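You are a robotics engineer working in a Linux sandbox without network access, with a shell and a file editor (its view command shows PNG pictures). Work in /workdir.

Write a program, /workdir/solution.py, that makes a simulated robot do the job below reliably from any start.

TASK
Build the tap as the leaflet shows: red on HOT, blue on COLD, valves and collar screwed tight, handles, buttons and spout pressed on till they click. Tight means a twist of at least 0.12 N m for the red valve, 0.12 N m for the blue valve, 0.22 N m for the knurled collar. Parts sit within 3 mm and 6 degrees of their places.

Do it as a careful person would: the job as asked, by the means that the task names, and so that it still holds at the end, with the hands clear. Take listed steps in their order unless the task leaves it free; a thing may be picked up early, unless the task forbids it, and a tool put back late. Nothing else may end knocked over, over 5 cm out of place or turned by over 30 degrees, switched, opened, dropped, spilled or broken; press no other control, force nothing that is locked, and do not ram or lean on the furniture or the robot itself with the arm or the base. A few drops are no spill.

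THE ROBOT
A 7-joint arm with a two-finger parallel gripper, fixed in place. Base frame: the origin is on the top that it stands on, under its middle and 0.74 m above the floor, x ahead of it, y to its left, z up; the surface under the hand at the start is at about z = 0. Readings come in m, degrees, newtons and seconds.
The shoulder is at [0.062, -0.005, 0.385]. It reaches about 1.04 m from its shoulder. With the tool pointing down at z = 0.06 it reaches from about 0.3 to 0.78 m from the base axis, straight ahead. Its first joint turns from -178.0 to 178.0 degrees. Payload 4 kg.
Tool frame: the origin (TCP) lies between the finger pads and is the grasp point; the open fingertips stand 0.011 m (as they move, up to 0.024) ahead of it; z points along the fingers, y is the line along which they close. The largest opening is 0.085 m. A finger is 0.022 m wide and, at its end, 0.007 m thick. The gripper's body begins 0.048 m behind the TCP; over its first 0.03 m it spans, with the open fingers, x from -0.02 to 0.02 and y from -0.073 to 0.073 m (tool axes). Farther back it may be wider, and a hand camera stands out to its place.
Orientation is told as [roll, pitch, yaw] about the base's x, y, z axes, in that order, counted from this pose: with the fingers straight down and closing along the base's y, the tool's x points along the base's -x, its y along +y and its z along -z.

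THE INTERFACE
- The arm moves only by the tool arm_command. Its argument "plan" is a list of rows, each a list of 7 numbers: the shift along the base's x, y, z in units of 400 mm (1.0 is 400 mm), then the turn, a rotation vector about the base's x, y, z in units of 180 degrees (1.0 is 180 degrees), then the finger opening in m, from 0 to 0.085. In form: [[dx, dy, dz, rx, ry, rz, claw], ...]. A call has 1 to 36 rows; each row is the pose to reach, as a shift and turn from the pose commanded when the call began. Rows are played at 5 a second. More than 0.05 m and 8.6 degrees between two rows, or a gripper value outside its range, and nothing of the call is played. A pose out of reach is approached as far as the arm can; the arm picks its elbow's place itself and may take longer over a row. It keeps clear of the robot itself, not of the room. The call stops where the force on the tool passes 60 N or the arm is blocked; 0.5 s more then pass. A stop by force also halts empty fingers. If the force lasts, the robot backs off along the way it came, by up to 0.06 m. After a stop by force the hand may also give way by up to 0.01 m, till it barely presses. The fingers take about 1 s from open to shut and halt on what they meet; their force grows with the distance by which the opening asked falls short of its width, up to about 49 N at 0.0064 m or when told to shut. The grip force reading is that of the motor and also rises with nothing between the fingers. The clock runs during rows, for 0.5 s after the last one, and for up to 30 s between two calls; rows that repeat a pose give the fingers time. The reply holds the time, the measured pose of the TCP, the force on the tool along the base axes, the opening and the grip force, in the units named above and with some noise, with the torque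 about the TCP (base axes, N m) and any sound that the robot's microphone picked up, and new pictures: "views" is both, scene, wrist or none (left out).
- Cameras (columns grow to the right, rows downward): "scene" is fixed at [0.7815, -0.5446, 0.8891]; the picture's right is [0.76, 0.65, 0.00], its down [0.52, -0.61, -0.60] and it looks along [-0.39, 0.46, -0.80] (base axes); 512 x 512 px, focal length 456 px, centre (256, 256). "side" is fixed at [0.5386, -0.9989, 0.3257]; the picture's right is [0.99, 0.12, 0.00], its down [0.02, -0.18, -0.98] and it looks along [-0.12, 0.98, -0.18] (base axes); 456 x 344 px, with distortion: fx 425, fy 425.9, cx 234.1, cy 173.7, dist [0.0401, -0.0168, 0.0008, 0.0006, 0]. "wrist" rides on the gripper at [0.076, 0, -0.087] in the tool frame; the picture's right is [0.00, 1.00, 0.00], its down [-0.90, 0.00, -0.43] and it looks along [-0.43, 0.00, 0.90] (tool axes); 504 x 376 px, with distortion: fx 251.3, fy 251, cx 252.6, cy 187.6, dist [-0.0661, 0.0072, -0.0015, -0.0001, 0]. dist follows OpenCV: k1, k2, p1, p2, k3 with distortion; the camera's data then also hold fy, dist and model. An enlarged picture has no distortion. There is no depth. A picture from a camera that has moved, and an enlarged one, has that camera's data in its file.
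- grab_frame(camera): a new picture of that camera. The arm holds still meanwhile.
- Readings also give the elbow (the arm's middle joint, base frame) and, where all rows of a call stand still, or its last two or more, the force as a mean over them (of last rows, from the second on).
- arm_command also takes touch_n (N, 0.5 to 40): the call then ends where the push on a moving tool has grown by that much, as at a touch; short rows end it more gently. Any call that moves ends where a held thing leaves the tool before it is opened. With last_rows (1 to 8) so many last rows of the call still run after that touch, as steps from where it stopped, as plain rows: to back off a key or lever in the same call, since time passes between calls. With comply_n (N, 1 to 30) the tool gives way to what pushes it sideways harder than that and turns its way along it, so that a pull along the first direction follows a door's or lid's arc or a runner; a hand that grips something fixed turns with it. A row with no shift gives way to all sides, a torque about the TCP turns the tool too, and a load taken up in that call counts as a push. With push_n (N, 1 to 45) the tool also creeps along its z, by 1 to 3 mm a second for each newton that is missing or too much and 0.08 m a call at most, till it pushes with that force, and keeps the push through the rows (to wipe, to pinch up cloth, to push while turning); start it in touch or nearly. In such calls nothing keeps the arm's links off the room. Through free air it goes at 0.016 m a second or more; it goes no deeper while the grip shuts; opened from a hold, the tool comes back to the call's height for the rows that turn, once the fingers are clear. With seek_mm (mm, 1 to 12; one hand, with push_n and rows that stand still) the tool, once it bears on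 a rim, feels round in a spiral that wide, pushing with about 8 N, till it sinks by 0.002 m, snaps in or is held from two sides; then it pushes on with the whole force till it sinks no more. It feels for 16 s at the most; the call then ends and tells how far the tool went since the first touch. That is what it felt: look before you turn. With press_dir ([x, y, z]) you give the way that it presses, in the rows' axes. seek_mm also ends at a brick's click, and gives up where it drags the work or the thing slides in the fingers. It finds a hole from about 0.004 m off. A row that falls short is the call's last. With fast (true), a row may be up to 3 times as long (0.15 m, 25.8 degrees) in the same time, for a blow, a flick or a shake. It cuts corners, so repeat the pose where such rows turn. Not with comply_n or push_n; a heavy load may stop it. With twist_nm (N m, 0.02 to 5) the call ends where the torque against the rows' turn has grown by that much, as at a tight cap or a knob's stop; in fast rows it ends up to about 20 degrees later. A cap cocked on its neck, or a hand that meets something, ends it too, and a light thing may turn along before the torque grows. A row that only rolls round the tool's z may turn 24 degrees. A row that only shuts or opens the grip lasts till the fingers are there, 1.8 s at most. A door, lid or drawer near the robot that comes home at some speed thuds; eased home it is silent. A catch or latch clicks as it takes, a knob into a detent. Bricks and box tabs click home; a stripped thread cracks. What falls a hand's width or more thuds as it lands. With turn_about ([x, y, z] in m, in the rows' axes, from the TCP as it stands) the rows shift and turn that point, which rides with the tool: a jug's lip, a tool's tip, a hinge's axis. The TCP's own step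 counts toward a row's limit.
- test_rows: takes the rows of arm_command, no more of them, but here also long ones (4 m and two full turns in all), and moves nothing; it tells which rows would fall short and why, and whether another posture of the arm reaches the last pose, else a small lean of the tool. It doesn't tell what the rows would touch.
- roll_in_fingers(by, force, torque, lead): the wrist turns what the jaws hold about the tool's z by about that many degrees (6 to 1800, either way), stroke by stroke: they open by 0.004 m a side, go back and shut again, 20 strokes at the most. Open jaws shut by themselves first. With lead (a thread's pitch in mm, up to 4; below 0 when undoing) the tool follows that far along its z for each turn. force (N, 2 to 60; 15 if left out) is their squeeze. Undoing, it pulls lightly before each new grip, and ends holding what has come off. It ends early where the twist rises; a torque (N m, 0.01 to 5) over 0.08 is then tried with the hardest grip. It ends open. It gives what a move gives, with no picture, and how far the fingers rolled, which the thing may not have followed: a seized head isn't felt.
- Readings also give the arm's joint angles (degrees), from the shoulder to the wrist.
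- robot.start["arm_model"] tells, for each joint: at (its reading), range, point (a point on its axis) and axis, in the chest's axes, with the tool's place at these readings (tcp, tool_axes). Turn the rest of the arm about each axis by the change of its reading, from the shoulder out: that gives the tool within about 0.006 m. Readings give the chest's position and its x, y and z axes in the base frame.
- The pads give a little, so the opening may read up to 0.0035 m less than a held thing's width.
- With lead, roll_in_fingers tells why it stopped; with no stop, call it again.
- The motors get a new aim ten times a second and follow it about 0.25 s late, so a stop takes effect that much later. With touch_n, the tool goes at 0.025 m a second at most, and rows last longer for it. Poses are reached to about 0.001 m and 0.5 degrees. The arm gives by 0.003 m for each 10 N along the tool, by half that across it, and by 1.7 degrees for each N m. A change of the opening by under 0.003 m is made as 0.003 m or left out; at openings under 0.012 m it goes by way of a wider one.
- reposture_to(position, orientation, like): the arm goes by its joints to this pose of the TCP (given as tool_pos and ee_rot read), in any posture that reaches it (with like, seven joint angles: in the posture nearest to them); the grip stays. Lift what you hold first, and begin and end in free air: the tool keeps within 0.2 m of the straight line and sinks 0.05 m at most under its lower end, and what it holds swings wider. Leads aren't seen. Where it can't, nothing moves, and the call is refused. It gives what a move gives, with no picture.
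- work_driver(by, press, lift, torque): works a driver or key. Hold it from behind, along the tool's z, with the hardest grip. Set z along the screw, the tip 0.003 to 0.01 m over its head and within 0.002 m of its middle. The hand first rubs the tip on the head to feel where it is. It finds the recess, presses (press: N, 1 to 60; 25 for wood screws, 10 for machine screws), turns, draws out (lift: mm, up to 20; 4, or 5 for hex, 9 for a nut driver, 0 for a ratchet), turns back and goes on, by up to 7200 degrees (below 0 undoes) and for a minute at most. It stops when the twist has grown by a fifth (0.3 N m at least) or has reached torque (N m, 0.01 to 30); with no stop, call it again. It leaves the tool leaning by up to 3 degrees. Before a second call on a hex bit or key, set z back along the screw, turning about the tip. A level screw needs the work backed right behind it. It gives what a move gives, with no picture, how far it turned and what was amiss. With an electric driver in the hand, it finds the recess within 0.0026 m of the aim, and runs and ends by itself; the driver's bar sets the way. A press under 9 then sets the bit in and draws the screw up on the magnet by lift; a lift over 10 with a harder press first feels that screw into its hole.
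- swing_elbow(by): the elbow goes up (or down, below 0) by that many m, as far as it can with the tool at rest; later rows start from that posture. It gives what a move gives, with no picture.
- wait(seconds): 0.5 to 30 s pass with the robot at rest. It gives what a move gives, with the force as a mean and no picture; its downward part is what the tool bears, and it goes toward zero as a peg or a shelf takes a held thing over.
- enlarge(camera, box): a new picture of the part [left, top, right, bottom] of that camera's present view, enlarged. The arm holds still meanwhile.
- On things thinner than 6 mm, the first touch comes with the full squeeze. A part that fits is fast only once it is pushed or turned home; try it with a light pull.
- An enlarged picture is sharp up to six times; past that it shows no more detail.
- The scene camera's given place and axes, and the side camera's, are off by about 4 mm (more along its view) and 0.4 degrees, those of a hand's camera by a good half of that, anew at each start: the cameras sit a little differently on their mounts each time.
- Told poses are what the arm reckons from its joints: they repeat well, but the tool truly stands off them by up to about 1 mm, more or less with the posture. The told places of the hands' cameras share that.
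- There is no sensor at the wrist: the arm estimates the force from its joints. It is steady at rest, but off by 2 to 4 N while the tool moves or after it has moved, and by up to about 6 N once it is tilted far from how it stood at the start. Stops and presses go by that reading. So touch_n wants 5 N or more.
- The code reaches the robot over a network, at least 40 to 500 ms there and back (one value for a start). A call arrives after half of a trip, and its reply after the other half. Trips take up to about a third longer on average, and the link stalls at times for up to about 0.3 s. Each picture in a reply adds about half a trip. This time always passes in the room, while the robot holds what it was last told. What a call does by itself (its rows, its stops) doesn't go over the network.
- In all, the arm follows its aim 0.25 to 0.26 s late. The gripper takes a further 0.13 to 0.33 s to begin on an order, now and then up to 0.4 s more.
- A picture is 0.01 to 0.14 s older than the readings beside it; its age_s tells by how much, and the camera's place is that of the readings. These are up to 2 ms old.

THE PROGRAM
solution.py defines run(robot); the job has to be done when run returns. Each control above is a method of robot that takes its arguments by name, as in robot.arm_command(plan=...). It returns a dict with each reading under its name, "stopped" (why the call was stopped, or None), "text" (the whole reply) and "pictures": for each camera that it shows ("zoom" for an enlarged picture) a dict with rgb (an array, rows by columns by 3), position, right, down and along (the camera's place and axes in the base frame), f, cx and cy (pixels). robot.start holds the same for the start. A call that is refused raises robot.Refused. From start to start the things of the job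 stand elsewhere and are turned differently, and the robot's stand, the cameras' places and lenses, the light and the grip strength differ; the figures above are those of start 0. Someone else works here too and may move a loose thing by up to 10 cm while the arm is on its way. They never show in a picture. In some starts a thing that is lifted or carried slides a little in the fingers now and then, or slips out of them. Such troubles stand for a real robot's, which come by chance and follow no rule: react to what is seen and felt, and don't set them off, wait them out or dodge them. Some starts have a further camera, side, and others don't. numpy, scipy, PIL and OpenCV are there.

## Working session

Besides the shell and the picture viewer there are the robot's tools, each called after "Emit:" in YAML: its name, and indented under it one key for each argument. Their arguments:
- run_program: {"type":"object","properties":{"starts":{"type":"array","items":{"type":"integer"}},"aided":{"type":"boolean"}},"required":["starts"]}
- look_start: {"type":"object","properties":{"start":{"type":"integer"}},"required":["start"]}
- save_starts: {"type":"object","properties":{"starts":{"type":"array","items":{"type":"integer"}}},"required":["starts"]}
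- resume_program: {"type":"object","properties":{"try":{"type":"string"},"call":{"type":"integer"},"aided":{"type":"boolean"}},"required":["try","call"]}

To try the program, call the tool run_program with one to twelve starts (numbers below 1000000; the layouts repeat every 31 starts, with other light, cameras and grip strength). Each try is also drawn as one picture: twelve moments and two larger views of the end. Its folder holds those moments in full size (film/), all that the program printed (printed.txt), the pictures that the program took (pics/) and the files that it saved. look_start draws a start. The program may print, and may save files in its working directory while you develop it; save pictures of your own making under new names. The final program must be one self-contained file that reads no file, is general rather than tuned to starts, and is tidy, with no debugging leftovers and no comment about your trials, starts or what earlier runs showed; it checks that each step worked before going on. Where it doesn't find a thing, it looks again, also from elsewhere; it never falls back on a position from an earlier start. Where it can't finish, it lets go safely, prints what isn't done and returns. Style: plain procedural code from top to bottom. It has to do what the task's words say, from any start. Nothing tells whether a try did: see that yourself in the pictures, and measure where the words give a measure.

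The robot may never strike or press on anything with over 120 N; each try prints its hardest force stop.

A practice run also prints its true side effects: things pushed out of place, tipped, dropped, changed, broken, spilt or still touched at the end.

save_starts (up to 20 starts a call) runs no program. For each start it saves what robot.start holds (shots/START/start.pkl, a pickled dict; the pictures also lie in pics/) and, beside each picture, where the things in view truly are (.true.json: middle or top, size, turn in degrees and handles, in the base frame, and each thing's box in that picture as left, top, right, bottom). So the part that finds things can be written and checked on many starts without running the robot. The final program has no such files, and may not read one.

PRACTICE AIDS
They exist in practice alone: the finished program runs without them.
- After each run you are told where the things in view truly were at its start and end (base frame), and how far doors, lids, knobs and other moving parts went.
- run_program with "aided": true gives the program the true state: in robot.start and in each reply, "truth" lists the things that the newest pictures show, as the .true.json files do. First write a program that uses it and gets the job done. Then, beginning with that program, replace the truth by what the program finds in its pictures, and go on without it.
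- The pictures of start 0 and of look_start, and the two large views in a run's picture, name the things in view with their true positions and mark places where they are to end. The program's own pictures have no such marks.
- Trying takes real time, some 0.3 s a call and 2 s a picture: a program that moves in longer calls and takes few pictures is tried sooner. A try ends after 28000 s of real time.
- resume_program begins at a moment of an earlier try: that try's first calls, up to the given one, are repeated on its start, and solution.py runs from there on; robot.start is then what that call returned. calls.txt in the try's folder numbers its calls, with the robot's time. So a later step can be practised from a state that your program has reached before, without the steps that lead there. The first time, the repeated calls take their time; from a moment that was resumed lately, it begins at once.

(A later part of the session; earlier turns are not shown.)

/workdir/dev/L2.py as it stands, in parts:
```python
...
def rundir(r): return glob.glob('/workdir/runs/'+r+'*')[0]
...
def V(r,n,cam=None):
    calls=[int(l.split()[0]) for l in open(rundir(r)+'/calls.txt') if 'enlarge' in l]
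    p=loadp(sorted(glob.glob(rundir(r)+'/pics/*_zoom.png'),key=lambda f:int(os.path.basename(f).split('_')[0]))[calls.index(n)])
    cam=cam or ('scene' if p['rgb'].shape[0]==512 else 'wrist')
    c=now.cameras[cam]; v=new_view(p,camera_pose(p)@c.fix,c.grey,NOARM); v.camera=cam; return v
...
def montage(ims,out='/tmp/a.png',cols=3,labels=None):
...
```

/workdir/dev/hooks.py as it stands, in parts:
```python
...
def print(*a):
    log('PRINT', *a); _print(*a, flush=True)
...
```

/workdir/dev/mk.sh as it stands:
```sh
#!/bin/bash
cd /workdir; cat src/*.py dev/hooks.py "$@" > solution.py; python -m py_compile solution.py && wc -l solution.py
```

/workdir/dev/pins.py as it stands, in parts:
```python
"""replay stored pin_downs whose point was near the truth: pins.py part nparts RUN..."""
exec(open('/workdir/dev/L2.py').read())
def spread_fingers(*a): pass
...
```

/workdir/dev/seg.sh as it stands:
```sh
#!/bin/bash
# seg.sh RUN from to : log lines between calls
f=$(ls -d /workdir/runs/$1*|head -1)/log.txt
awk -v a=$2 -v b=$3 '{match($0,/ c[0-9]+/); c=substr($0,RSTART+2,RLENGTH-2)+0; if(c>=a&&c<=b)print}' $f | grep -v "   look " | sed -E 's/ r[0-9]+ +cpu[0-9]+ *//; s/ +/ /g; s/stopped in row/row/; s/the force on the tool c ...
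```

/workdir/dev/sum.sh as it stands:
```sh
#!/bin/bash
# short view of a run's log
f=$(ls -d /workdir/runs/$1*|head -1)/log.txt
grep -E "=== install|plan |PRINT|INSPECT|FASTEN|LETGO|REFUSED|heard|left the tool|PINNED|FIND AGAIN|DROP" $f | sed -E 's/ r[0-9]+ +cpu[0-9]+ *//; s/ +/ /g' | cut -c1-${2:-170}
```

```bash
cd /workdir && cat > /tmp/v.py <<'EOF'
exec(open('/workdir/dev/L2.py').read())
r='046_start25'
calls=[int(l.split()[0]) for l in open(rundir(r)+'/calls.txt') if 'enlarge' in l]
files=sorted(glob.glob(rundir(r)+'/pics/*_zoom.png'),key=lambda f:int(os.path.basename(f).split('_')[0]))
sel=[c for c in calls if 50<=c<=145][:20]
print(sel)
montage([cv2.resize(np.array(Image.open(files[calls.index(c)]).convert('RGB')),(336,251)) for c in sel],cols=4,labels=sel)
EOF
python /tmp/v.py; sed -n 53,122p runs/046_start25/calls.txt | tr '\n' ';'; echo; dev/sum.sh 047_start25 | head -12
```

```text
[52, 59, 67, 70, 74, 81, 82, 85, 88, 92, 100, 101, 104, 107, 111, 123, 126, 127, 130, 131]
53 104.1 s arm_command;54 106.4 s arm_command;55 108.2 s arm_command;56 109.7 s arm_command;57 112.5 s reposture_to;58 113.6 s arm_command;59 114.0 s enlarge;60 115.3 s arm_command;61 118.2 s arm_command;62 119.7 s arm_command;63 121.2 s arm_command;64 123.1 s arm_command;65 126.6 s reposture_to;66 127.7 s arm_command;67 128.1 s enlarge;68 135.3 s reposture_to;69 136.4 s arm_command;70 136.8 s enlarge;71 150.7 s arm_command;72 154.8 s reposture_to;73 155.9 s arm_command;74 156.3 s enlarge;75 157.8 s arm_command;76 160.1 s arm_command;77 161.8 s arm_command;78 163.5 s arm_command;79 165.0 s arm_command;80 167.3 s arm_command;81 167.7 s enlarge;82 168.9 s enlarge;83 176.3 s reposture_to;84 177.4 s arm_command;85 177.8 s enlarge;86 185.0 s reposture_to;87 186.1 s arm_command;88 186.5 s enlarge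;89 200.9 s arm_command;90 204.9 s reposture_to;91 206.0 s arm_command;92 206.4 s enlarge;93 207.8 s arm_command;94 208.9 s arm_command;95 211.0 s arm_command;96 212.9 s arm_command;97 214.5 s arm_command;98 216.2 s arm_command;99 218.4 s arm_command;100 218.9 s enlarge;101 219.9 s enlarge;102 225.1 s reposture_to;103 226.2 s arm_command;104 226.6 s enlarge;105 237.2 s reposture_to;106 238.3 s arm_command;107 238.7 s enlarge;108 253.2 s arm_command;109 257.4 s reposture_to;110 258.5 s arm_command;111 258.9 s enlarge;112 260.4 s arm_command;113 262.6 s arm_command;114 264.8 s arm_command;115 266.4 s arm_command;116 272.0 s arm_command;117 278.0 s reposture_to;118 279.5 s reposture_to;119 280.8 s arm_command;120 283.1 s arm_command;121 288.9 s reposture_to;122 290.1 s arm_command;
[ 73 c46 ] === install red valve on HOT
[ 73 c46 ] plan red valve on HOT tool (-80.1 -81.2 28.0 | yaw -24.9 tilt 15.0) camup -0.26 width 0.0188 open 0.024800000000000003 J [ 3. 55. 0. 87. 5. 53. 14.] detour
[ 111 c59 ] LETGO red valve on HOT (-22.2 -197.6 11.8 | yaw -85.0 tilt 89.8)
[ 129 c68 ] PINNED red valve on HOT (array([ -50.7, -200.4, 12.3]), '(-22.9 -197.9 12.3 | yaw -84.7 tilt 90.0)') 
[ 129 c68 ] plan red valve on HOT tool (-63.6 -201.6 27.9 | yaw 5.4 tilt 30.0) camup 0.50 width 0.0277 open 0.0437 J [-23. 55. 0. 96. -58. 34. 124.] 
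[ 187 c88 ] LETGO red valve on HOT (-89.3 -0.2 54.9 | yaw -60.1 tilt 0.2)
[ 198 c95 ] INSPECT red valve on HOT (-90.2 -0.1 54.2 | yaw -59.6 tilt 0.2)
[ 314 c102] FASTEN red valve on HOT True (-90.1 -0.1 50.9 | yaw -59.6 tilt 0.2)
[ 317 c105] INSPECT red valve on HOT (-90.1 -0.3 50.6 | yaw -59.5 tilt 0.3)
[ 317 c105] === install blue valve on COLD
[ 317 c105] plan blue valve on COLD tool (-163.1 -187.0 26.8 | yaw -106.8 tilt 30.0) camup -0.50 width 0.0277 open 0.0437 J [-26. 65. 0. 67. -18. 74. -27.] 
[ 355 c123] LETGO blue valve on COLD (90.6 0.9 55.0 | yaw -45.2 tilt 0.3)
```

View /tmp/a.png

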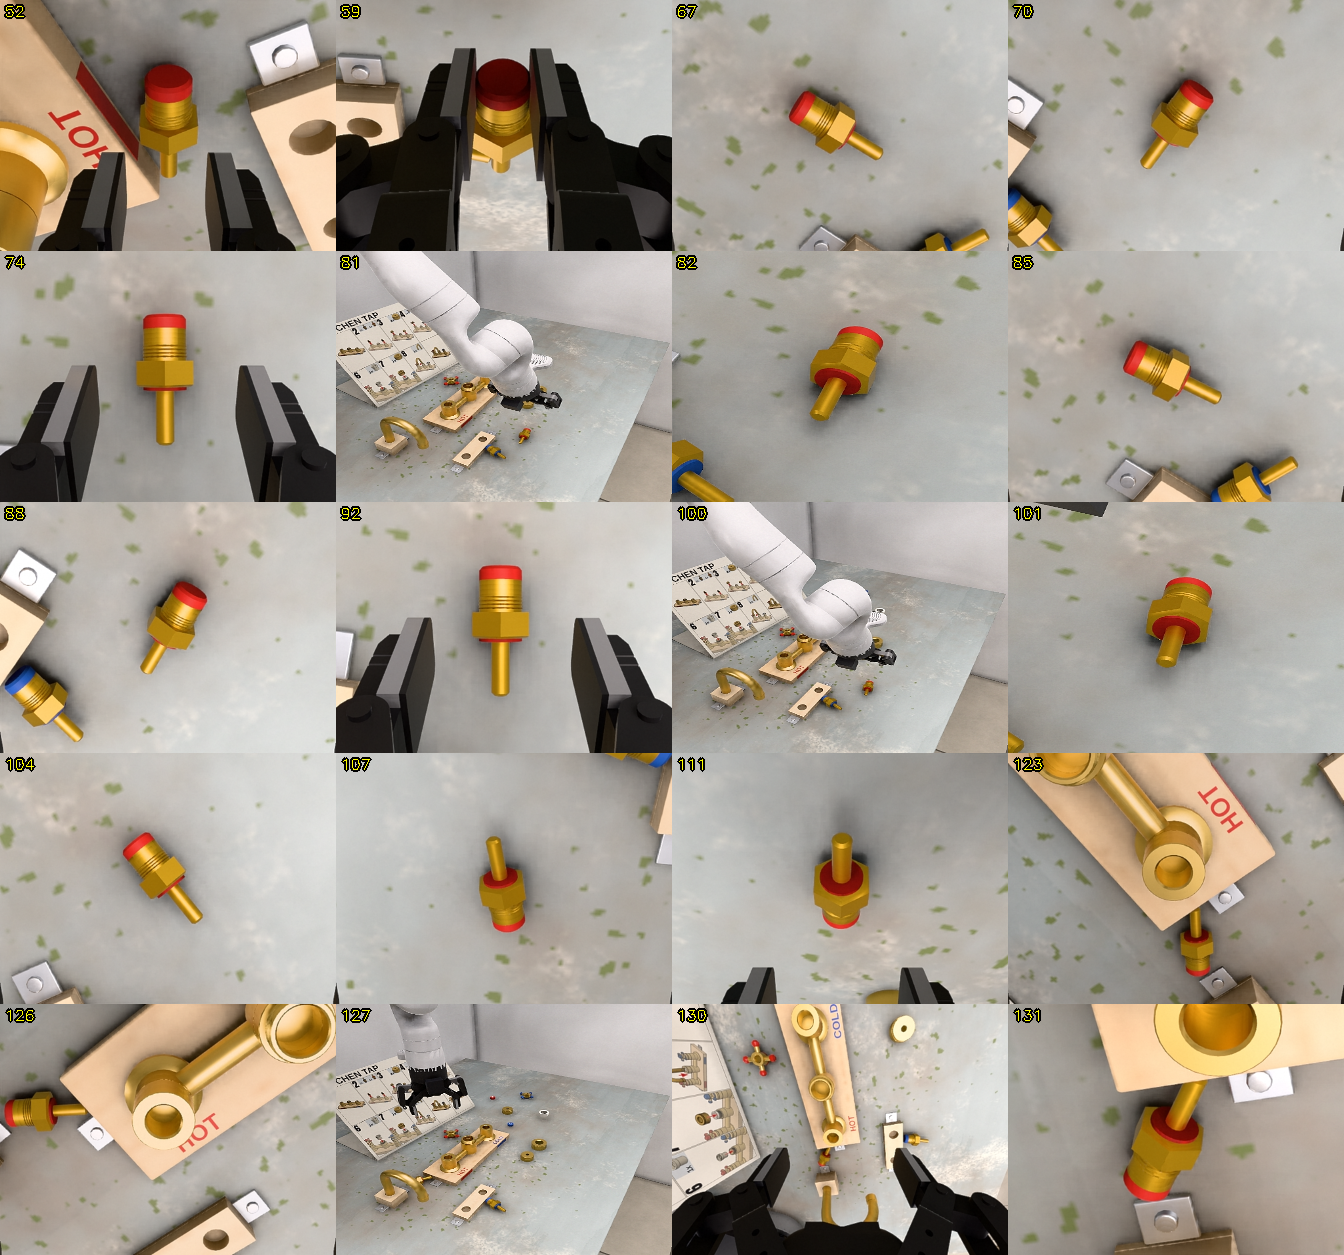

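```bash
cd /workdir && mkdir -p /tmp/fails && export OMP_NUM_THREADS=1 && (timeout 560 python dev/map.py 0 150 > /tmp/m1.txt 2>&1 &  timeout 560 python dev/map.py 150 300 > /tmp/m2.txt 2>&1; wait); cat /tmp/m1.txt /tmp/m2.txt | awk '{print $2}' | sort | uniq -c; grep -h STUCK /tmp/m1.txt /tmp/m2.txt; dev/mk.sh
```

```text
      2 STUCK
     17 drag
    281 grip
55 STUCK button 50 [-269.  -26.]  base [612. 183.] 11s
185 STUCK valve 90 [-250.  -29.]  base [-397. -215.] 7s
2015 solution.py
```

Emit:
run_program:
  starts: [23,54,85,116]

```text
start 23: the program ran to its end; ended at 1241 s after 508 calls; force stops 0; side effects: none; picture: runs/048_start23/film.png
truly, at the start (base frame, m): valve shroud middle [0.495, -0.198, 0.01], turned -35.0 degrees; valve shroud middle [0.466, -0.131, 0.01], turned 134.0 degrees; white spout liner middle [0.699, -0.261, 0.016], turned 96.0 degrees; red valve middle [0.222, 0.013, 0.013], turned -74.0 degrees; red cross handle middle [0.588, -0.308, 0.011], turned 70.0 degrees; red index button middle [0.327, -0.212, 0.008], turned -118.0 degrees; blue valve middle [0.483, 0.084, 0.012], turned -138.0 degrees; blue cross handle middle [0.874, -0.219, 0.011], turned -139.0 degrees; blue index button middle [0.693, -0.347, 0.008], turned 107.0 degrees; knurled collar middle [0.762, -0.431, 0.012], turned 11.0 degrees; swan neck spout middle [0.323, 0.111, 0.081], turned -45.0 degrees
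truly, at the end (base frame, m): valve shroud middle [0.439, 0.0, 0.08], turned -3.0 degrees; valve shroud middle [0.566, -0.128, 0.08], turned 134.0 degrees; white spout liner middle [0.502, -0.064, 0.076], turned 55.0 degrees; red valve middle [0.438, 0.0, 0.078], turned 134.0 degrees; red cross handle middle [0.438, 0.0, 0.104], turned 135.0 degrees; red index button middle [0.438, 0.0, 0.118], turned -42.0 degrees; blue valve middle [0.566, -0.127, 0.078], turned 174.0 degrees; blue cross handle middle [0.566, -0.127, 0.104], turned 134.0 degrees; blue index button middle [0.566, -0.127, 0.118], turned -47.0 degrees; knurled collar middle [0.502, -0.064, 0.083], turned 97.0 degrees; swan neck spout middle [0.466, -0.099, 0.131], turned -45.0 degrees; leaflet middle [0.609, 0.149, 0.133], turned -47.0 degrees
The tap is built.
real 1155

start 54: the program ran to its end; ended at 1388 s after 547 calls; force stops 0; side effects: none; picture: runs/048_start54/film.png
truly, at the start (base frame, m): valve shroud middle [0.495, -0.198, 0.01], turned -35.0 degrees; valve shroud middle [0.466, -0.131, 0.01], turned 134.0 degrees; white spout liner middle [0.699, -0.261, 0.016], turned 96.0 degrees; red valve middle [0.222, 0.013, 0.013], turned -74.0 degrees; red cross handle middle [0.588, -0.308, 0.011], turned 70.0 degrees; red index button middle [0.327, -0.212, 0.008], turned -118.0 degrees; blue valve middle [0.483, 0.084, 0.012], turned -138.0 degrees; blue cross handle middle [0.874, -0.219, 0.011], turned -139.0 degrees; blue index button middle [0.693, -0.347, 0.008], turned 107.0 degrees; knurled collar middle [0.762, -0.431, 0.012], turned 11.0 degrees; swan neck spout middle [0.323, 0.111, 0.081], turned -45.0 degrees; leaflet middle [0.609, 0.149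, 0.133], turned -47.0 degrees
truly, at the end (base frame, m): valve shroud middle [0.439, 0.0, 0.08], turned 0.0 degrees; valve shroud middle [0.567, -0.127, 0.08], turned 133.0 degrees; white spout liner middle [0.502, -0.064, 0.075], turned 61.0 degrees; red valve middle [0.438, 0.0, 0.078], turned -29.0 degrees; red cross handle middle [0.438, 0.0, 0.104], turned 135.0 degrees; red index button middle [0.438, 0.0, 0.118], turned -45.0 degrees; blue cross handle middle [0.566, -0.127, 0.104], turned 135.0 degrees; blue index button middle [0.566, -0.127, 0.118], turned -45.0 degrees; knurled collar middle [0.502, -0.064, 0.083], turned 65.0 degrees; swan neck spout middle [0.467, -0.099, 0.131], turned -45.0 degrees; leaflet middle [0.609, 0.149, 0.133], turned -47.0 degrees
blue valve on COLD: it cannot be made out between the fingers
blue valve on COLD: it cannot be made out between the fingers
blue valve on COLD: it cannot be made out between the fingers
liner: stopped in row 2: the held thing left the tool; the commanded pose is now the measured one
The tap is built.
real 1255

start 85: the program ran to its end; ended at 1304 s after 532 calls; force stops 0; side effects: none; picture: runs/048_start85/film.png
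truly, at the start (base frame, m): valve shroud middle [0.495, -0.198, 0.01], turned -35.0 degrees; valve shroud middle [0.466, -0.131, 0.01], turned 134.0 degrees; white spout liner middle [0.699, -0.261, 0.016], turned 96.0 degrees; red valve middle [0.222, 0.013, 0.013], turned -74.0 degrees; red cross handle middle [0.588, -0.308, 0.011], turned 70.0 degrees; red index button middle [0.327, -0.212, 0.008], turned -118.0 degrees; blue valve middle [0.483, 0.084, 0.012], turned -138.0 degrees; blue cross handle middle [0.874, -0.219, 0.011], turned -139.0 degrees; blue index button middle [0.693, -0.347, 0.008], turned 107.0 degrees; knurled collar middle [0.762, -0.431, 0.012], turned 11.0 degrees; swan neck spout middle [0.323, 0.111, 0.081], turned -45.0 degrees
truly, at the end (base frame, m): valve shroud middle [0.439, 0.0, 0.08], turned -22.0 degrees; valve shroud middle [0.565, -0.128, 0.08], turned 129.0 degrees; white spout liner middle [0.502, -0.063, 0.076], turned 166.0 degrees; red valve middle [0.438, 0.0, 0.078], turned 75.0 degrees; red cross handle middle [0.438, 0.0, 0.104], turned 135.0 degrees; red index button middle [0.438, 0.0, 0.118], turned -46.0 degrees; blue valve middle [0.566, -0.127, 0.078], turned -180.0 degrees; blue cross handle middle [0.566, -0.127, 0.104], turned 135.0 degrees; blue index button middle [0.566, -0.127, 0.118], turned -47.0 degrees; knurled collar middle [0.502, -0.064, 0.083], turned -15.0 degrees; swan neck spout middle [0.466, -0.098, 0.131], turned -46.0 degrees; leaflet middle [0.609, 0.149, 0.133], turned -47.0 degrees
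The tap is built.
real 1242

start 116: the program ran to its end; ended at 1305 s after 507 calls; force stops 0; side effects: none; picture: runs/048_start116/film.png
truly, at the start (base frame, m): valve shroud middle [0.495, -0.198, 0.01], turned -35.0 degrees; valve shroud middle [0.466, -0.131, 0.01], turned 134.0 degrees; white spout liner middle [0.699, -0.261, 0.016], turned 96.0 degrees; red valve middle [0.222, 0.013, 0.013], turned -74.0 degrees; red cross handle middle [0.588, -0.308, 0.011], turned 70.0 degrees; red index button middle [0.327, -0.212, 0.008], turned -118.0 degrees; blue valve middle [0.483, 0.084, 0.012], turned -138.0 degrees; blue cross handle middle [0.874, -0.219, 0.011], turned -139.0 degrees; blue index button middle [0.693, -0.347, 0.008], turned 107.0 degrees; knurled collar middle [0.762, -0.431, 0.012], turned 11.0 degrees; swan neck spout middle [0.323, 0.111, 0.081], turned -45.0 degrees
truly, at the end (base frame, m): valve shroud middle [0.438, 0.0, 0.08], turned 14.0 degrees; valve shroud middle [0.566, -0.127, 0.08], turned 140.0 degrees; white spout liner middle [0.503, -0.064, 0.075], turned 71.0 degrees; red valve middle [0.438, 0.0, 0.078], turned 136.0 degrees; red cross handle middle [0.438, 0.0, 0.104], turned 135.0 degrees; red index button middle [0.438, 0.0, 0.118], turned -45.0 degrees; blue valve middle [0.566, -0.127, 0.078], turned -175.0 degrees; blue cross handle middle [0.566, -0.127, 0.104], turned 135.0 degrees; blue index button middle [0.566, -0.127, 0.118], turned -45.0 degrees; knurled collar middle [0.502, -0.064, 0.083], turned 43.0 degrees; swan neck spout middle [0.466, -0.099, 0.131], turned -46.0 degrees; leaflet middle [0.609, 0.149, 0.133], turned -47.0 degrees
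shroud on HOT: stopped in row 2: the held thing left the tool; the commanded pose is now the measured one
shroud on HOT: it slipped out of the fingers
The tap is built.
real 1206
```

```bash
cd /workdir && for r in 048_start23 048_start54 048_start85 048_start116; do echo "#### $r"; dev/sum.sh $r 170 | awk '/install shroud on HOT/{exit} {print}' | grep -v "INSPECT\|FASTEN"; done; echo; grep -n "cannot be made" runs/048_start54/log.txt runs/047_start54/log.txt
```

```text
#### 048_start23
[ 82 c69 ] === install red valve on HOT
[ 84 c70 ] FIND AGAIN red valve on HOT
[ 127 c85 ] PINNED red valve on HOT (array([-252.9, -143.2, 13.3]), '(-238.6 -120.6 21.7 | yaw -51.3 tilt 107.4)') 
[ 127 c85 ] plan red valve on HOT NO GRIP
[ 212 c112] PINNED red valve on HOT (array([-269.5, -170.9, 13.5]), '(-253.6 -148.2 9.8 | yaw -35.1 tilt 82.4)') 
[ 212 c112] plan red valve on HOT tool (-263.3 -172.7 29.5 | yaw 137.3 tilt 45.5) camup 0.70 width 0.056 open 0.062 J [-47. 58. 0. 134. 147. -35. -2.] detour
[ 253 c127] LETGO red valve on HOT (178.2 -202.5 8.3 | yaw -95.1 tilt 82.6)
[ 277 c140] PINNED red valve on HOT (array([ 151. , -200.1, 12.6]), '(178.7 -202.5 9.1 | yaw -94.9 tilt 82.9)') 
[ 277 c140] plan red valve on HOT tool (138.3 -199.0 28.9 | yaw -4.9 tilt 30.0) camup 0.50 width 0.0277 open 0.0437 J [-32. 49. 0. 125. -22. -24. 5.] 
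[ 315 c158] LETGO red valve on HOT (-90.8 1.1 55.2 | yaw -164.9 tilt 0.2)
[ 459 c178] === install blue valve on COLD
[ 459 c178] plan blue valve on COLD tool (-122.9 90.8 26.1 | yaw -3.0 tilt 0.4) camup -0.00 width 0.0277 open 0.0377 J [ 11. 46. 0. 111. -0. 23. -59.] detour
[ 501 c195] LETGO blue valve on COLD (148.7 -227.9 11.9 | yaw 177.2 tilt 90.1)
[ 521 c204] PINNED blue valve on COLD (array([ 149.8, -199.6, 11.4]), '(148.4 -227.6 11.5 | yaw 177.1 tilt 90.2)') 
[ 521 c204] plan blue valve on COLD tool (151.2 -171.2 28.3 | yaw -92.9 tilt 30.0) camup 0.50 width 0.0078 open 0.0238 J [ -19. 61. 0. 78. 30. 60. -138.] 
[ 565 c222] LETGO blue valve on COLD (88.8 0.7 55.5 | yaw -135.1 tilt 0.7)
#### 048_start54
[ 103 c70 ] === install red valve on HOT
[ 106 c71 ] FIND AGAIN red valve on HOT
[ 128 c81 ] PINNED red valve on HOT (array([-252.7, -144. , 12.3]), '(-238.3 -121.4 20.5 | yaw -29.5 tilt 107.0)') 
[ 128 c81 ] plan red valve on HOT NO GRIP
[ 212 c109] PINNED red valve on HOT (array([-272.6, -183.2, 11.8]), '(-253.0 -163.3 11.4 | yaw -44.5 tilt 89.1)') 
[ 212 c109] plan red valve on HOT tool (-270.5 -181.2 32.1 | yaw 45.6 tilt 30.0) camup -0.50 width 0.0277 open 0.0437 J [ 0. 48. 0. 139. 0. 23. 0.] detour
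[ 269 c126] LETGO red valve on HOT (142.7 -172.8 11.7 | yaw 15.5 tilt 89.2)
[ 287 c135] PINNED red valve on HOT (array([ 150.2, -201. , 12.2]), '(143.1 -173.9 12.2 | yaw 14.7 tilt 90.0)') 
[ 287 c135] plan red valve on HOT tool (153.5 -213.5 27.8 | yaw 104.8 tilt 30.0) camup 0.50 width 0.0277 open 0.0437 J [-55. 60. 0. 82. -33. 56. 138.] 
[ 303 c139] plan red valve on HOT tool (153.4 -214.1 27.4 | yaw 104.6 tilt 60.0) camup 0.87 width 0.0277 open 0.0437 J [-64. 78. 0. 62. -46. 86. 147.] 
[ 340 c157] LETGO red valve on HOT (-90.0 1.2 55.0 | yaw 15.0 tilt 0.2)
[ 471 c175] === install blue valve on COLD
[ 471 c175] plan blue valve on COLD tool (-122.7 90.7 26.4 | yaw -2.9 tilt 0.6) camup 0.00 width 0.0277 open 0.0377 J [ 12. 46. 0. 111. -1. 23. -59.] detour
[ 515 c192] LETGO blue valve on COLD (148.2 -228.2 12.3 | yaw 176.9 tilt 90.0)
[ 536 c201] PINNED blue valve on COLD (array([ 149.7, -200.2, 11.9]), '(148.5 -228.2 12.1 | yaw 177.7 tilt 90.4)') 
[ 536 c201] plan blue valve on COLD tool (150.7 -171.8 28.7 | yaw 87.4 tilt 30.0) camup -0.50 width 0.0078 open 0.0238 J [-19. 61. 0. 79. 31. 59. 41.] 
[ 578 c217] PRINT blue valve on COLD: it cannot be made out between the fingers
[ 580 c220] PRINT blue valve on COLD: it cannot be made out between the fingers
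[ 583 c223] PRINT blue valve on COLD: it cannot be made out between the fingers
[ 604 c232] LETGO blue valve on COLD (129.5 -218.7 12.0 | yaw 132.4 tilt 90.0)
[ 622 c241] PINNED blue valve on COLD (array([ 149.9, -200. , 12.1]), '(129.2 -218.9 12.1 | yaw 132.3 tilt 90.0)') 
[ 622 c241] plan blue valve on COLD tool (159.5 -191.4 27.7 | yaw 42.3 tilt 30.0) camup -0.50 width 0.0277 open 0.0437 J [-29. 70. 0. 54. 13. 83. 22.] 
[ 669 c259] LETGO blue valve on COLD (89.7 -0.0 55.2 | yaw -149.9 tilt 0.2)
#### 048_start85
[ 81 c72 ] === install red valve on HOT
[ 83 c73 ] FIND AGAIN red valve on HOT
[ 126 c89 ] PINNED red valve on HOT (array([-252.9, -141.8, 9.7]), '(-238.5 -119.3 18.0 | yaw -51.4 tilt 107.2)') 
[ 126 c89 ] plan red valve on HOT NO GRIP
[ 194 c114] PINNED red valve on HOT (array([-265.1, -151.1, 10.2]), '(-247.3 -129.5 10.8 | yaw -39.6 tilt 91.3)') 
[ 194 c114] plan red valve on HOT NO GRIP
[ 286 c141] PINNED red valve on HOT (array([-196.4, -222.3, 9.2]), '(-178.2 -201.0 9.0 | yaw -40.4 tilt 89.7)') 
[ 286 c141] plan red valve on HOT tool (-194.5 -220.2 29.3 | yaw -130.3 tilt 30.0) camup 0.50 width 0.0277 open 0.0437 J [ -14. 48. 0. 132. -162. -30. 1.] detour
[ 330 c155] LETGO red valve on HOT (155.2 -172.2 11.9 | yaw -10.1 tilt 89.6)
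[ 353 c166] PINNED red valve on HOT (array([ 150. , -201.3, 12.3]), '(155.0 -173.8 12.0 | yaw -10.3 tilt 89.4)') 
[ 353 c166] plan red valve on HOT tool (147.6 -214.0 27.9 | yaw 79.8 tilt 30.0) camup 0.50 width 0.0277 open 0.0437 J [-57. 55. 0. 97. -50. 41. 134.] 
[ 391 c184] LETGO red valve on HOT (-91.1 1.3 54.6 | yaw -179.9 tilt 0.3)
[ 534 c202] === install blue valve on COLD
[ 534 c202] plan blue valve on COLD tool (-124.5 91.4 24.9 | yaw -2.7 tilt 0.1) camup 0.00 width 0.0277 open 0.0437 J [ 12. 46. 0. 111. -0. 23. -59.] detour
[ 576 c219] LETGO blue valve on COLD (148.9 -228.0 12.3 | yaw 177.4 tilt 90.0)
[ 595 c228] PINNED blue valve on COLD (array([ 150.7, -200.2, 12.8]), '(149.4 -228.2 12.9 | yaw 177.3 tilt 90.2)') 
[ 595 c228] plan blue valve on COLD tool (151.3 -187.4 28.4 | yaw 87.2 tilt 30.0) camup -0.50 width 0.0277 open 0.0437 J [-21. 60. 0. 80. 32. 59. 42.] 
[ 634 c245] LETGO blue valve on COLD (90.3 -1.1 54.7 | yaw -135.0 tilt 0.2)
#### 048_start116
[ 92 c70 ] === install red valve on HOT
[ 94 c71 ] FIND AGAIN red valve on HOT
[ 136 c86 ] PINNED red valve on HOT (array([-252.8, -143.9, 11.7]), '(-238.6 -121.3 20.1 | yaw -29.0 tilt 107.5)') 
[ 136 c86 ] plan red valve on HOT NO GRIP
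[ 198 c106] PINNED red valve on HOT (array([-271.6, -183.5, 10.5]), '(-252.3 -163.1 10.3 | yaw -43.5 tilt 89.6)') 
[ 198 c106] plan red valve on HOT tool (-269.5 -181.5 30.6 | yaw 46.8 tilt 29.9) camup -0.50 width 0.0277 open 0.0437 J [ 0. 48. 0. 139. 1. 23. 1.] detour
[ 278 c125] LETGO red valve on HOT (141.9 -172.9 11.5 | yaw 16.5 tilt 89.6)
[ 295 c134] PINNED red valve on HOT (array([ 149. , -200.6, 12.1]), '(142.2 -173.4 12.1 | yaw 14.1 tilt 89.9)') 
[ 295 c134] plan red valve on HOT tool (152.1 -213.1 27.8 | yaw 104.1 tilt 30.0) camup 0.50 width 0.0277 open 0.0437 J [-55. 59. 0. 83. -33. 56. 138.] 
[ 340 c155] LETGO red valve on HOT (-89.6 0.6 54.8 | yaw 179.9 tilt 0.2)
[ 487 c173] === install blue valve on COLD
[ 487 c173] plan blue valve on COLD tool (-123.6 91.1 25.3 | yaw -2.9 tilt 0.4) camup 0.00 width 0.0277 open 0.0377 J [ 12. 46. 0. 111. -1. 23. -59.] detour
[ 530 c190] LETGO blue valve on COLD (148.4 -228.1 12.3 | yaw 177.2 tilt 89.9)
[ 550 c199] PINNED blue valve on COLD (array([ 149.6, -201.5, 13.5]), '(148.1 -229.2 9.7 | yaw 177.0 tilt 82.3)') 
[ 550 c199] plan blue valve on COLD tool (150.2 -188.7 29.8 | yaw -93.1 tilt 30.0) camup 0.50 width 0.0277 open 0.0437 J [ -21. 60. 0. 81. 32. 58. -139.] 
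[ 594 c216] LETGO blue valve on COLD (89.8 0.9 55.3 | yaw -134.9 tilt 0.3)

runs/048_start54/log.txt:480:[ 578 c217 r520  cpu106] PRINT blue valve on COLD: it cannot be made out between the fingers
runs/048_start54/log.txt:488:[ 580 c220 r523  cpu106] PRINT blue valve on COLD: it cannot be made out between the fingers
runs/048_start54/log.txt:496:[ 583 c223 r527  cpu106] PRINT blue valve on COLD: it cannot be made out between the fingers
runs/047_start54/log.txt:1041:[1335 c453 r1111 cpu302] PRINT blue valve on COLD: it cannot be made out between the fingers
```

```bash
cd /workdir && sed -n 468,482p runs/048_start54/log.txt | sed -E 's/ r[0-9]+ +cpu[0-9]+ *//; s/ +/ /g' | cut -c1-200; sed -n 1030,1052p runs/047_start54/log.txt | sed -E 's/ r[0-9]+ +cpu[0-9]+ *//; s/ +/ /g' | cut -c1-200; dev/seg.sh 048_start23 210 219 | cut -c1-160
```

```text
[ 565 c210] route 2 0.02
[ 569 c211] . repos 0 (100.9 -155.5 106.7 | yaw 97.9 tilt 26.5) w8.0 F [-1.7 -0.9 0.5] J [-25 60 -1 73 12 72 68] 
[ 572 c212] . repos 0 (71.2 -108.6 110.2 | yaw 103.1 tilt 32.0) w8.0 F [-1.5 -1.2 -1.9] J [-30 63 -2 67 -6 81 91] 
[ 574 c213] . repos 0 (71.9 -53.0 140.9 | yaw 109.1 tilt 44.1) w8.0 F [-2.9 -0.8 -1. ] J [-34 66 -1 62 -24 90 116] 
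[ 576 c214] . repos 0 (101.7 -11.3 196.2 | yaw 135.3 tilt 60.1) w8.0 F [-2.6 -0.8 -2.2] J [-40 70 -1 55 -42 99 140] 
[ 578 c215] . arm_c 1 (102.2 -12.1 156.1 | yaw 135.3 tilt 60.2) w8.0 F [-1.7 -1.3 -0.5] J [-40 74 -2 54 -41 97 142] 
[ 578 c216] look [-2. 1.2 0.5] [ 0.04 -0.12 0. ]
[ 578 c216] hold before [-40.7 0. 42.8] [ 0.868 0.003 -0.496]
[ 578 c217] look [-2. 1.2 0.3] [ 0.04 -0.12 -0. ]
[ 578 c217] fit #154 c217 edges 0.17 moved [-0.1 -0.2 -0.1] [-0.5 -0.6 0.1]
[ 578 c217] fit #156 c217 edges 0.23 moved [-0.2 0.3 -0. ] [ 5.8 -1.9 0.8]
[ 578 c217] hold [-40.7 0. 42.8] [ 0.868 0.003 -0.496]
[ 578 c217] PRINT blue valve on COLD: it cannot be made out between the fingers
[ 580 c218] . arm_c 1 (102.0 -12.2 156.4 | yaw 135.3 tilt 60.2) w8.0 F [-1.8 -1.3 -0.3] J [-40 74 -2 54 -41 97 142] 
[ 580 c219] look [-1.8 1.4 0.6] [ 0.05 -0.12 0. ]
[1326 c447] . repos 0 (98.0 -169.7 101.2 | yaw -81.8 tilt 26.7) w27.5 F [ 0.2 -3.6 0.1] J [ -25 59 1 75 12 70 -111] 
[1329 c448] . repos 0 (68.0 -119.1 100.8 | yaw -76.6 tilt 32.2) w27.5 F [-1.1 -2.8 -1.5] J [-31 64 -2 68 -5 80 -88] 
[1331 c449] . repos 0 (69.4 -57.6 127.3 | yaw -71.5 tilt 44.3) w27.5 F [-0.6 -1.5 -1.9] J [-34 67 0 62 -25 89 -63] 
[1334 c450] . repos 0 (101.0 -10.8 180.4 | yaw -45.2 tilt 60.4) w27.5 F [-1.6 -1.3 -1.5] J [-39 71 0 55 -43 98 -39] 
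[1335 c451] . arm_c 1 (102.3 -11.0 141.6 | yaw -44.9 tilt 60.4) w27.5 F [ 0.4 -1.1 -1. ] J [-39 75 0 54 -43 97 -37] 
[1335 c452] look [ 2.4 -0.5 1.6] [ 0.03 -0. 0.25]
[1335 c452] hold before [27.6 0. 33.8] [-0.869 -0.001 -0.495]
[1335 c453] look [ 2.3 -0.4 1.6] [0.03 0.01 0.25]
[1335 c453] fit #414 c453 edges 0.30 moved [ 0.1 -0.4 -1.4] [ 0.3 -0. 0. ]
[1335 c453] fit #416 c453 edges 0.27 moved [ 0.1 -2.1 -0.5] [-0.4 -0.7 0.3]
[1335 c453] hold [27.6 0. 33.8] [-0.869 -0.001 -0.495]
[1335 c453] PRINT blue valve on COLD: it cannot be made out between the fingers
[1337 c454] . arm_c 1 (100.9 -11.3 140.3 | yaw -45.2 tilt 60.4) w27.5 F [ 0. -1.9 -0.6] J [-39 75 0 54 -43 96 -37] 
[1337 c455] look [1. 0.8 0.7] [0.03 0.03 0.09]
[1337 c455] hold before [27.6 0. 33.8] [-0.869 -0.001 -0.495]
[1337 c456] look [1. 0.8 0.7] [0.03 0.03 0.09]
[1337 c456] fit #418 c456 edges 0.50 moved [-0.9 -0.1 -0.2] [-0.1 1. -0.1]
[1337 c456] fit #420 c456 edges 0.36 moved [-0.3 -2.6 -0.6] [-0. 2.5 -1.3]
[1337 c456] hold [27.8 1.4 33.8] [-0.87 -0.019 -0.493]
[1337 c456] fit #421 c455 edges 0.79 moved [-0.8 -0.7 -0.1] [0. 0. 0.]
[1340 c457] . arm_c 1 (101.4 -12.4 114.8 | yaw -43.0 tilt 60.3) w27.5 F [ 0. -2.3 -0.5] J [-40 78 0 53 -42 95 -35] 
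[1344 c458] . arm_c 12 (101.7 -10.9 95.3 | yaw -43.1 tilt 60.4) w27.5 F [ 2.1 -0.3 4.4] J [-40 80 0 51 -42 95 -35] {'touch_n': 10} 
[1344 c458] LETGO blue valve on COLD (90.2 -0.2 54.5 | yaw -134.9 tilt 0.1)
[ 542 c210] . arm_c 7 (151.9 -171.2 29.0 | yaw -92.6 tilt 30.6) w23.9 F [ 0.5 -0.3 -0.1] J [ -17 67 5 76 27 56 -138] {'touch_n': 12} 
[ 544 c211] . arm_c 1 (151.6 -171.2 28.9 | yaw -92.6 tilt 30.6) w7.9 F [0.4 0.1 0. ] J [ -17 67 4 76 27 56 -138] 
[ 545 c212] . arm_c 3 (151.0 -171.3 83.3 | yaw -92.5 tilt 30.5) w7.9 F [ 1. -0.3 -2.5] J [ -17 61 3 78 28 60 -136] 
[ 545 c212] route 2 0.02
[ 548 c213] . arm_c 1 (151.3 -171.5 123.2 | yaw -92.6 tilt 30.5) w7.9 F [ 1.2 -0.5 -2.2] J [ -17 57 3 78 27 63 -134] 
[ 548 c213] route 2 0.02
[ 552 c214] . repos 0 (101.8 -151.8 103.8 | yaw -82.3 tilt 26.9) w7.9 F [ 0.1 -0.4 -0.8] J [ -23 60 3 72 9 72 -110] 
[ 554 c215] . repos 0 (74.0 -105.6 107.8 | yaw -76.8 tilt 31.8) w7.9 F [-0.5 0.6 1.3] J [-29 64 1 66 -7 82 -87] 
[ 556 c216] . repos 0 (73.7 -50.8 138.5 | yaw -71.2 tilt 44.0) w7.9 F [-1. 1. 3.6] J [-34 67 1 60 -26 91 -64] 
[ 558 c217] . repos 0 (102.2 -11.1 196.6 | yaw -45.4 tilt 60.0) w7.9 F [-0.3 1.9 3.3] J [-40 70 -1 55 -42 99 -40] 
[ 559 c218] . arm_c 2 (102.3 -11.8 155.9 | yaw -45.5 tilt 60.0) w7.9 F [-1.1 1.9 4.6] J [-40 74 -1 54 -42 97 -38] 
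[ 559 c219] hold before [40.3 0. 43.2] [-0.866 -0.001 -0.5 ]
```

```bash
cd /workdir && python - <<'EOF'
exec(open('/workdir/dev/L2.py').read())
fs=['048_start54/fit_153','048_start54/fit_154','048_start54/fit_156','047_start54/fit_413','047_start54/fit_414','047_start54/fit_418']
montage([np.array(Image.open('/workdir/runs/%s.jpg'%f)) for f in fs])
EOF
```

```text
(no output)
```

View /tmp/a.png

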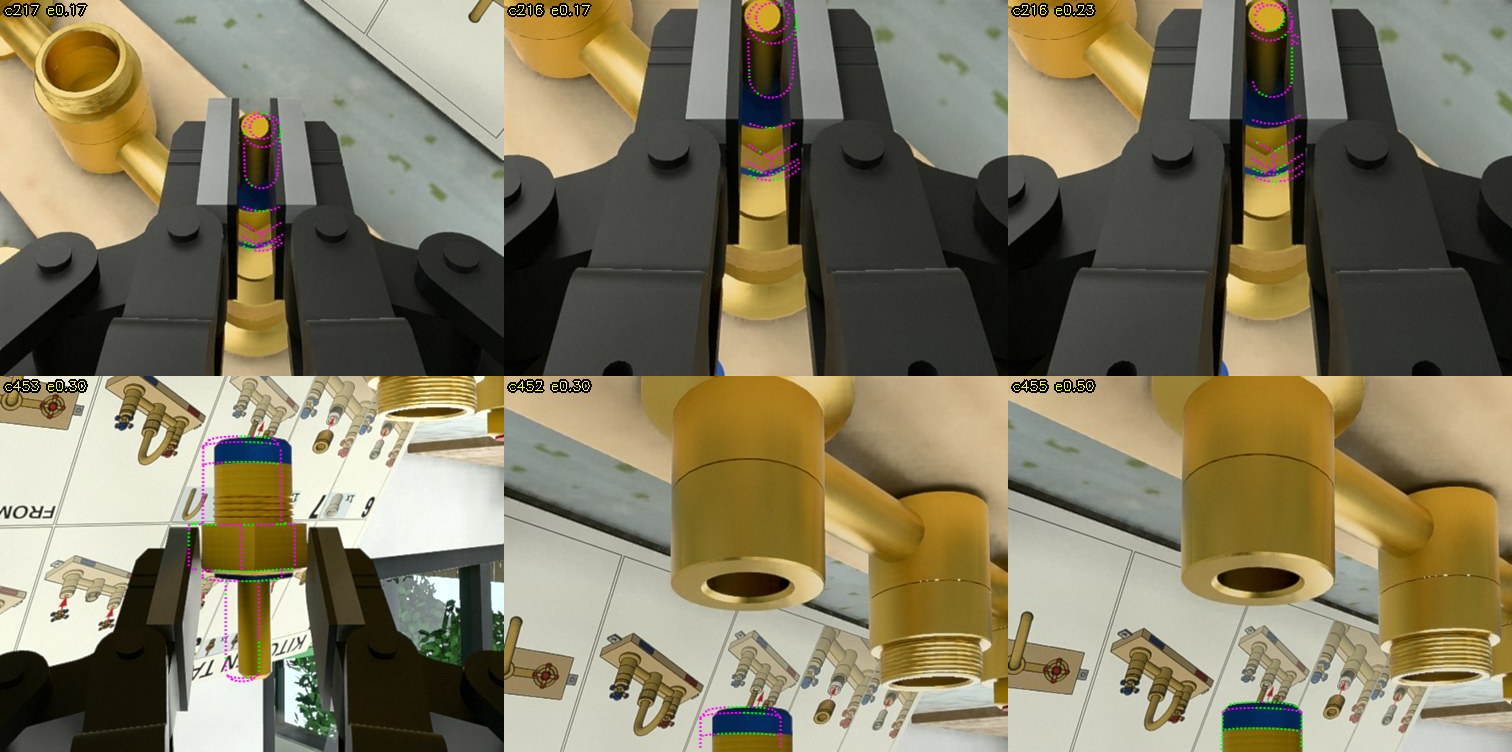

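```bash
cd /workdir && cat src/*.py > solution.py && wc -l solution.py && python -c "import ast;ast.parse(open('solution.py').read())" && grep -n "open(\|imwrite\|pickle\|truth\|np.load" solution.py; ls; cat dev/sum.sh; grep -n "def measure_hold" -A70 solution.py
```

```text
1897 solution.py
__pycache__
dev
old
pics
runs
shots
solution.py
src
start0
#!/bin/bash
# short view of a run's log
f=$(ls -d /workdir/runs/$1*|head -1)/log.txt
grep -E "=== install|plan |PRINT|INSPECT|FASTEN|LETGO|REFUSED|heard|left the tool|PINNED|FIND AGAIN|DROP" $f | sed -E 's/ r[0-9]+ +cpu[0-9]+ *//; s/ +/ /g' | cut -c1-${2:-170}
1607:def measure_hold(part, more_views=()):
1608-    """See how the part truly sits between the fingers. Returns whether it could be made out."""
1609-    def fitted(pose, play):
1610-        play = [3 * MM] * 3 + [3] * 3 if part.kind == 'spout' else play
1611-        return fit([*views, *more_views], part.mesh, pose, play, 2 * MM, now.tool, other_meshes(part))
1612-
1613-    check_hold(part)
1614-    expected = now.tool @ now.hold
1615-    views = close_views(part, expected, 0.02)
1616-    pose, edges = fitted(expected, [2 * MM, 0.3 * MM, MM, 1, 2, 1])
1617-    if edges < 0.6:
1618-        pads = carry(now.tool, (0, 0, fingertip(now.width) - 8 * MM))
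1619-        turned_poses = [turn_about(pads, now.tool[:3, 1], degrees) @ expected for degrees in range(-40, 41, 5)]
1620-        slides = grid(1.5 * MM, 0.014)[:, [0, 2, 1]] @ now.tool[:3, :3].T
1621-        slid = search(views, part.rough, turned_poses, part.step / 2, slides)[0][1]
1622-        slid = refined(views, part, slid)[1] if part.kind == 'spout' else slid
1623-        slid, found = fitted(slid, [3 * MM, 0.3 * MM, 3 * MM, 1, 6, 2])
1624-        pose, edges = (slid, found) if found > edges + 0.03 else (pose, edges)
1625-    if edges > 0.35:
1626-        now.hold = inverse(now.tool) @ with_letter(views[0], part, pose)
1627-    return edges > 0.35
1628-
1629-
1630-def column_in(view, part):
1631-    """The tap's pose, corrected by where this view shows the column that a part goes on."""
1632-    below = [other for other in now.parts if other.done and other.x == part.x]
1633-    stack = joined(column_mesh(part.x / MM, 32),
1634-                   *[placed(other.mesh, inverse(now.tap.pose) @ other.pose) for other in below])
1635-    pose, edges = fit([view], stack, now.tap.pose, [MM, MM, 0.1 * MM, 0, 0, 0], 1.5 * MM,
1636-                      others=other_meshes(now.tap, *below))
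1637-    return pose if edges > 0.3 else now.tap.pose
1638-
1639-
1640-def let_go(part, opening, rise):
1641-    """Ease off, open the fingers and lift the hand."""
1642-    ease_off()
1643-    part.pose, now.held = now.tool @ now.hold, None
1644-    set_fingers(opening)
1645-    move(shift(rise * way_off(part, now.aim)) @ now.aim, step=0.02)
1646-
1647-
1648-def put_on_table(part):
1649-    """Put the held part down on a free spot: as planned, else upright, else as it lay."""
1650-    def choices():
1651-        yield part.detour
1652-        for spot in free_spots(part, others):
1653-            if part.kind not in ('valve', 'spout'):
1654-                yield table_poses(part, now.tool @ now.hold, spot, now.tool[:3, 1], 0)
1655-            yield table_poses(part, part.pose, spot)
1656-
1657-    check_hold(part)
1658-    others = obstacles()
1659-    puts = (choose_put(part, now.hold, now.held_width, targets, LIFT, now.joints, others)[1] for targets in choices())
1660-    put = next(filter(None, puts), None)
1661-    if not put:
1662-        raise Mishap('there is no room to put it down')
1663-    travel(lifted(put.target, LIFT) @ inverse(now.hold), put.joints)
1664-    measure_hold(part)
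1665-    tool = put.target @ inverse(now.hold)
1666-    move(lifted(tool, 0.015))
1667-    move(lifted(tool, -4 * MM), step=2 * MM, touch_n=6)
1668-    check_hold(part)
1669-    let_go(part, put.opening, LIFT)
1670-    part.last_seen, part.pose = centre_of(part), None
1671-
1672-
1673-def press_home(deep_enough=-math.inf):
1674-    """Push harder and harder on what the hand bears on, till it clicks or the hand is that low."""
1675-    for force in (30, 45, 45, None):
1676-        if force:
1677-            push_down(force)
```

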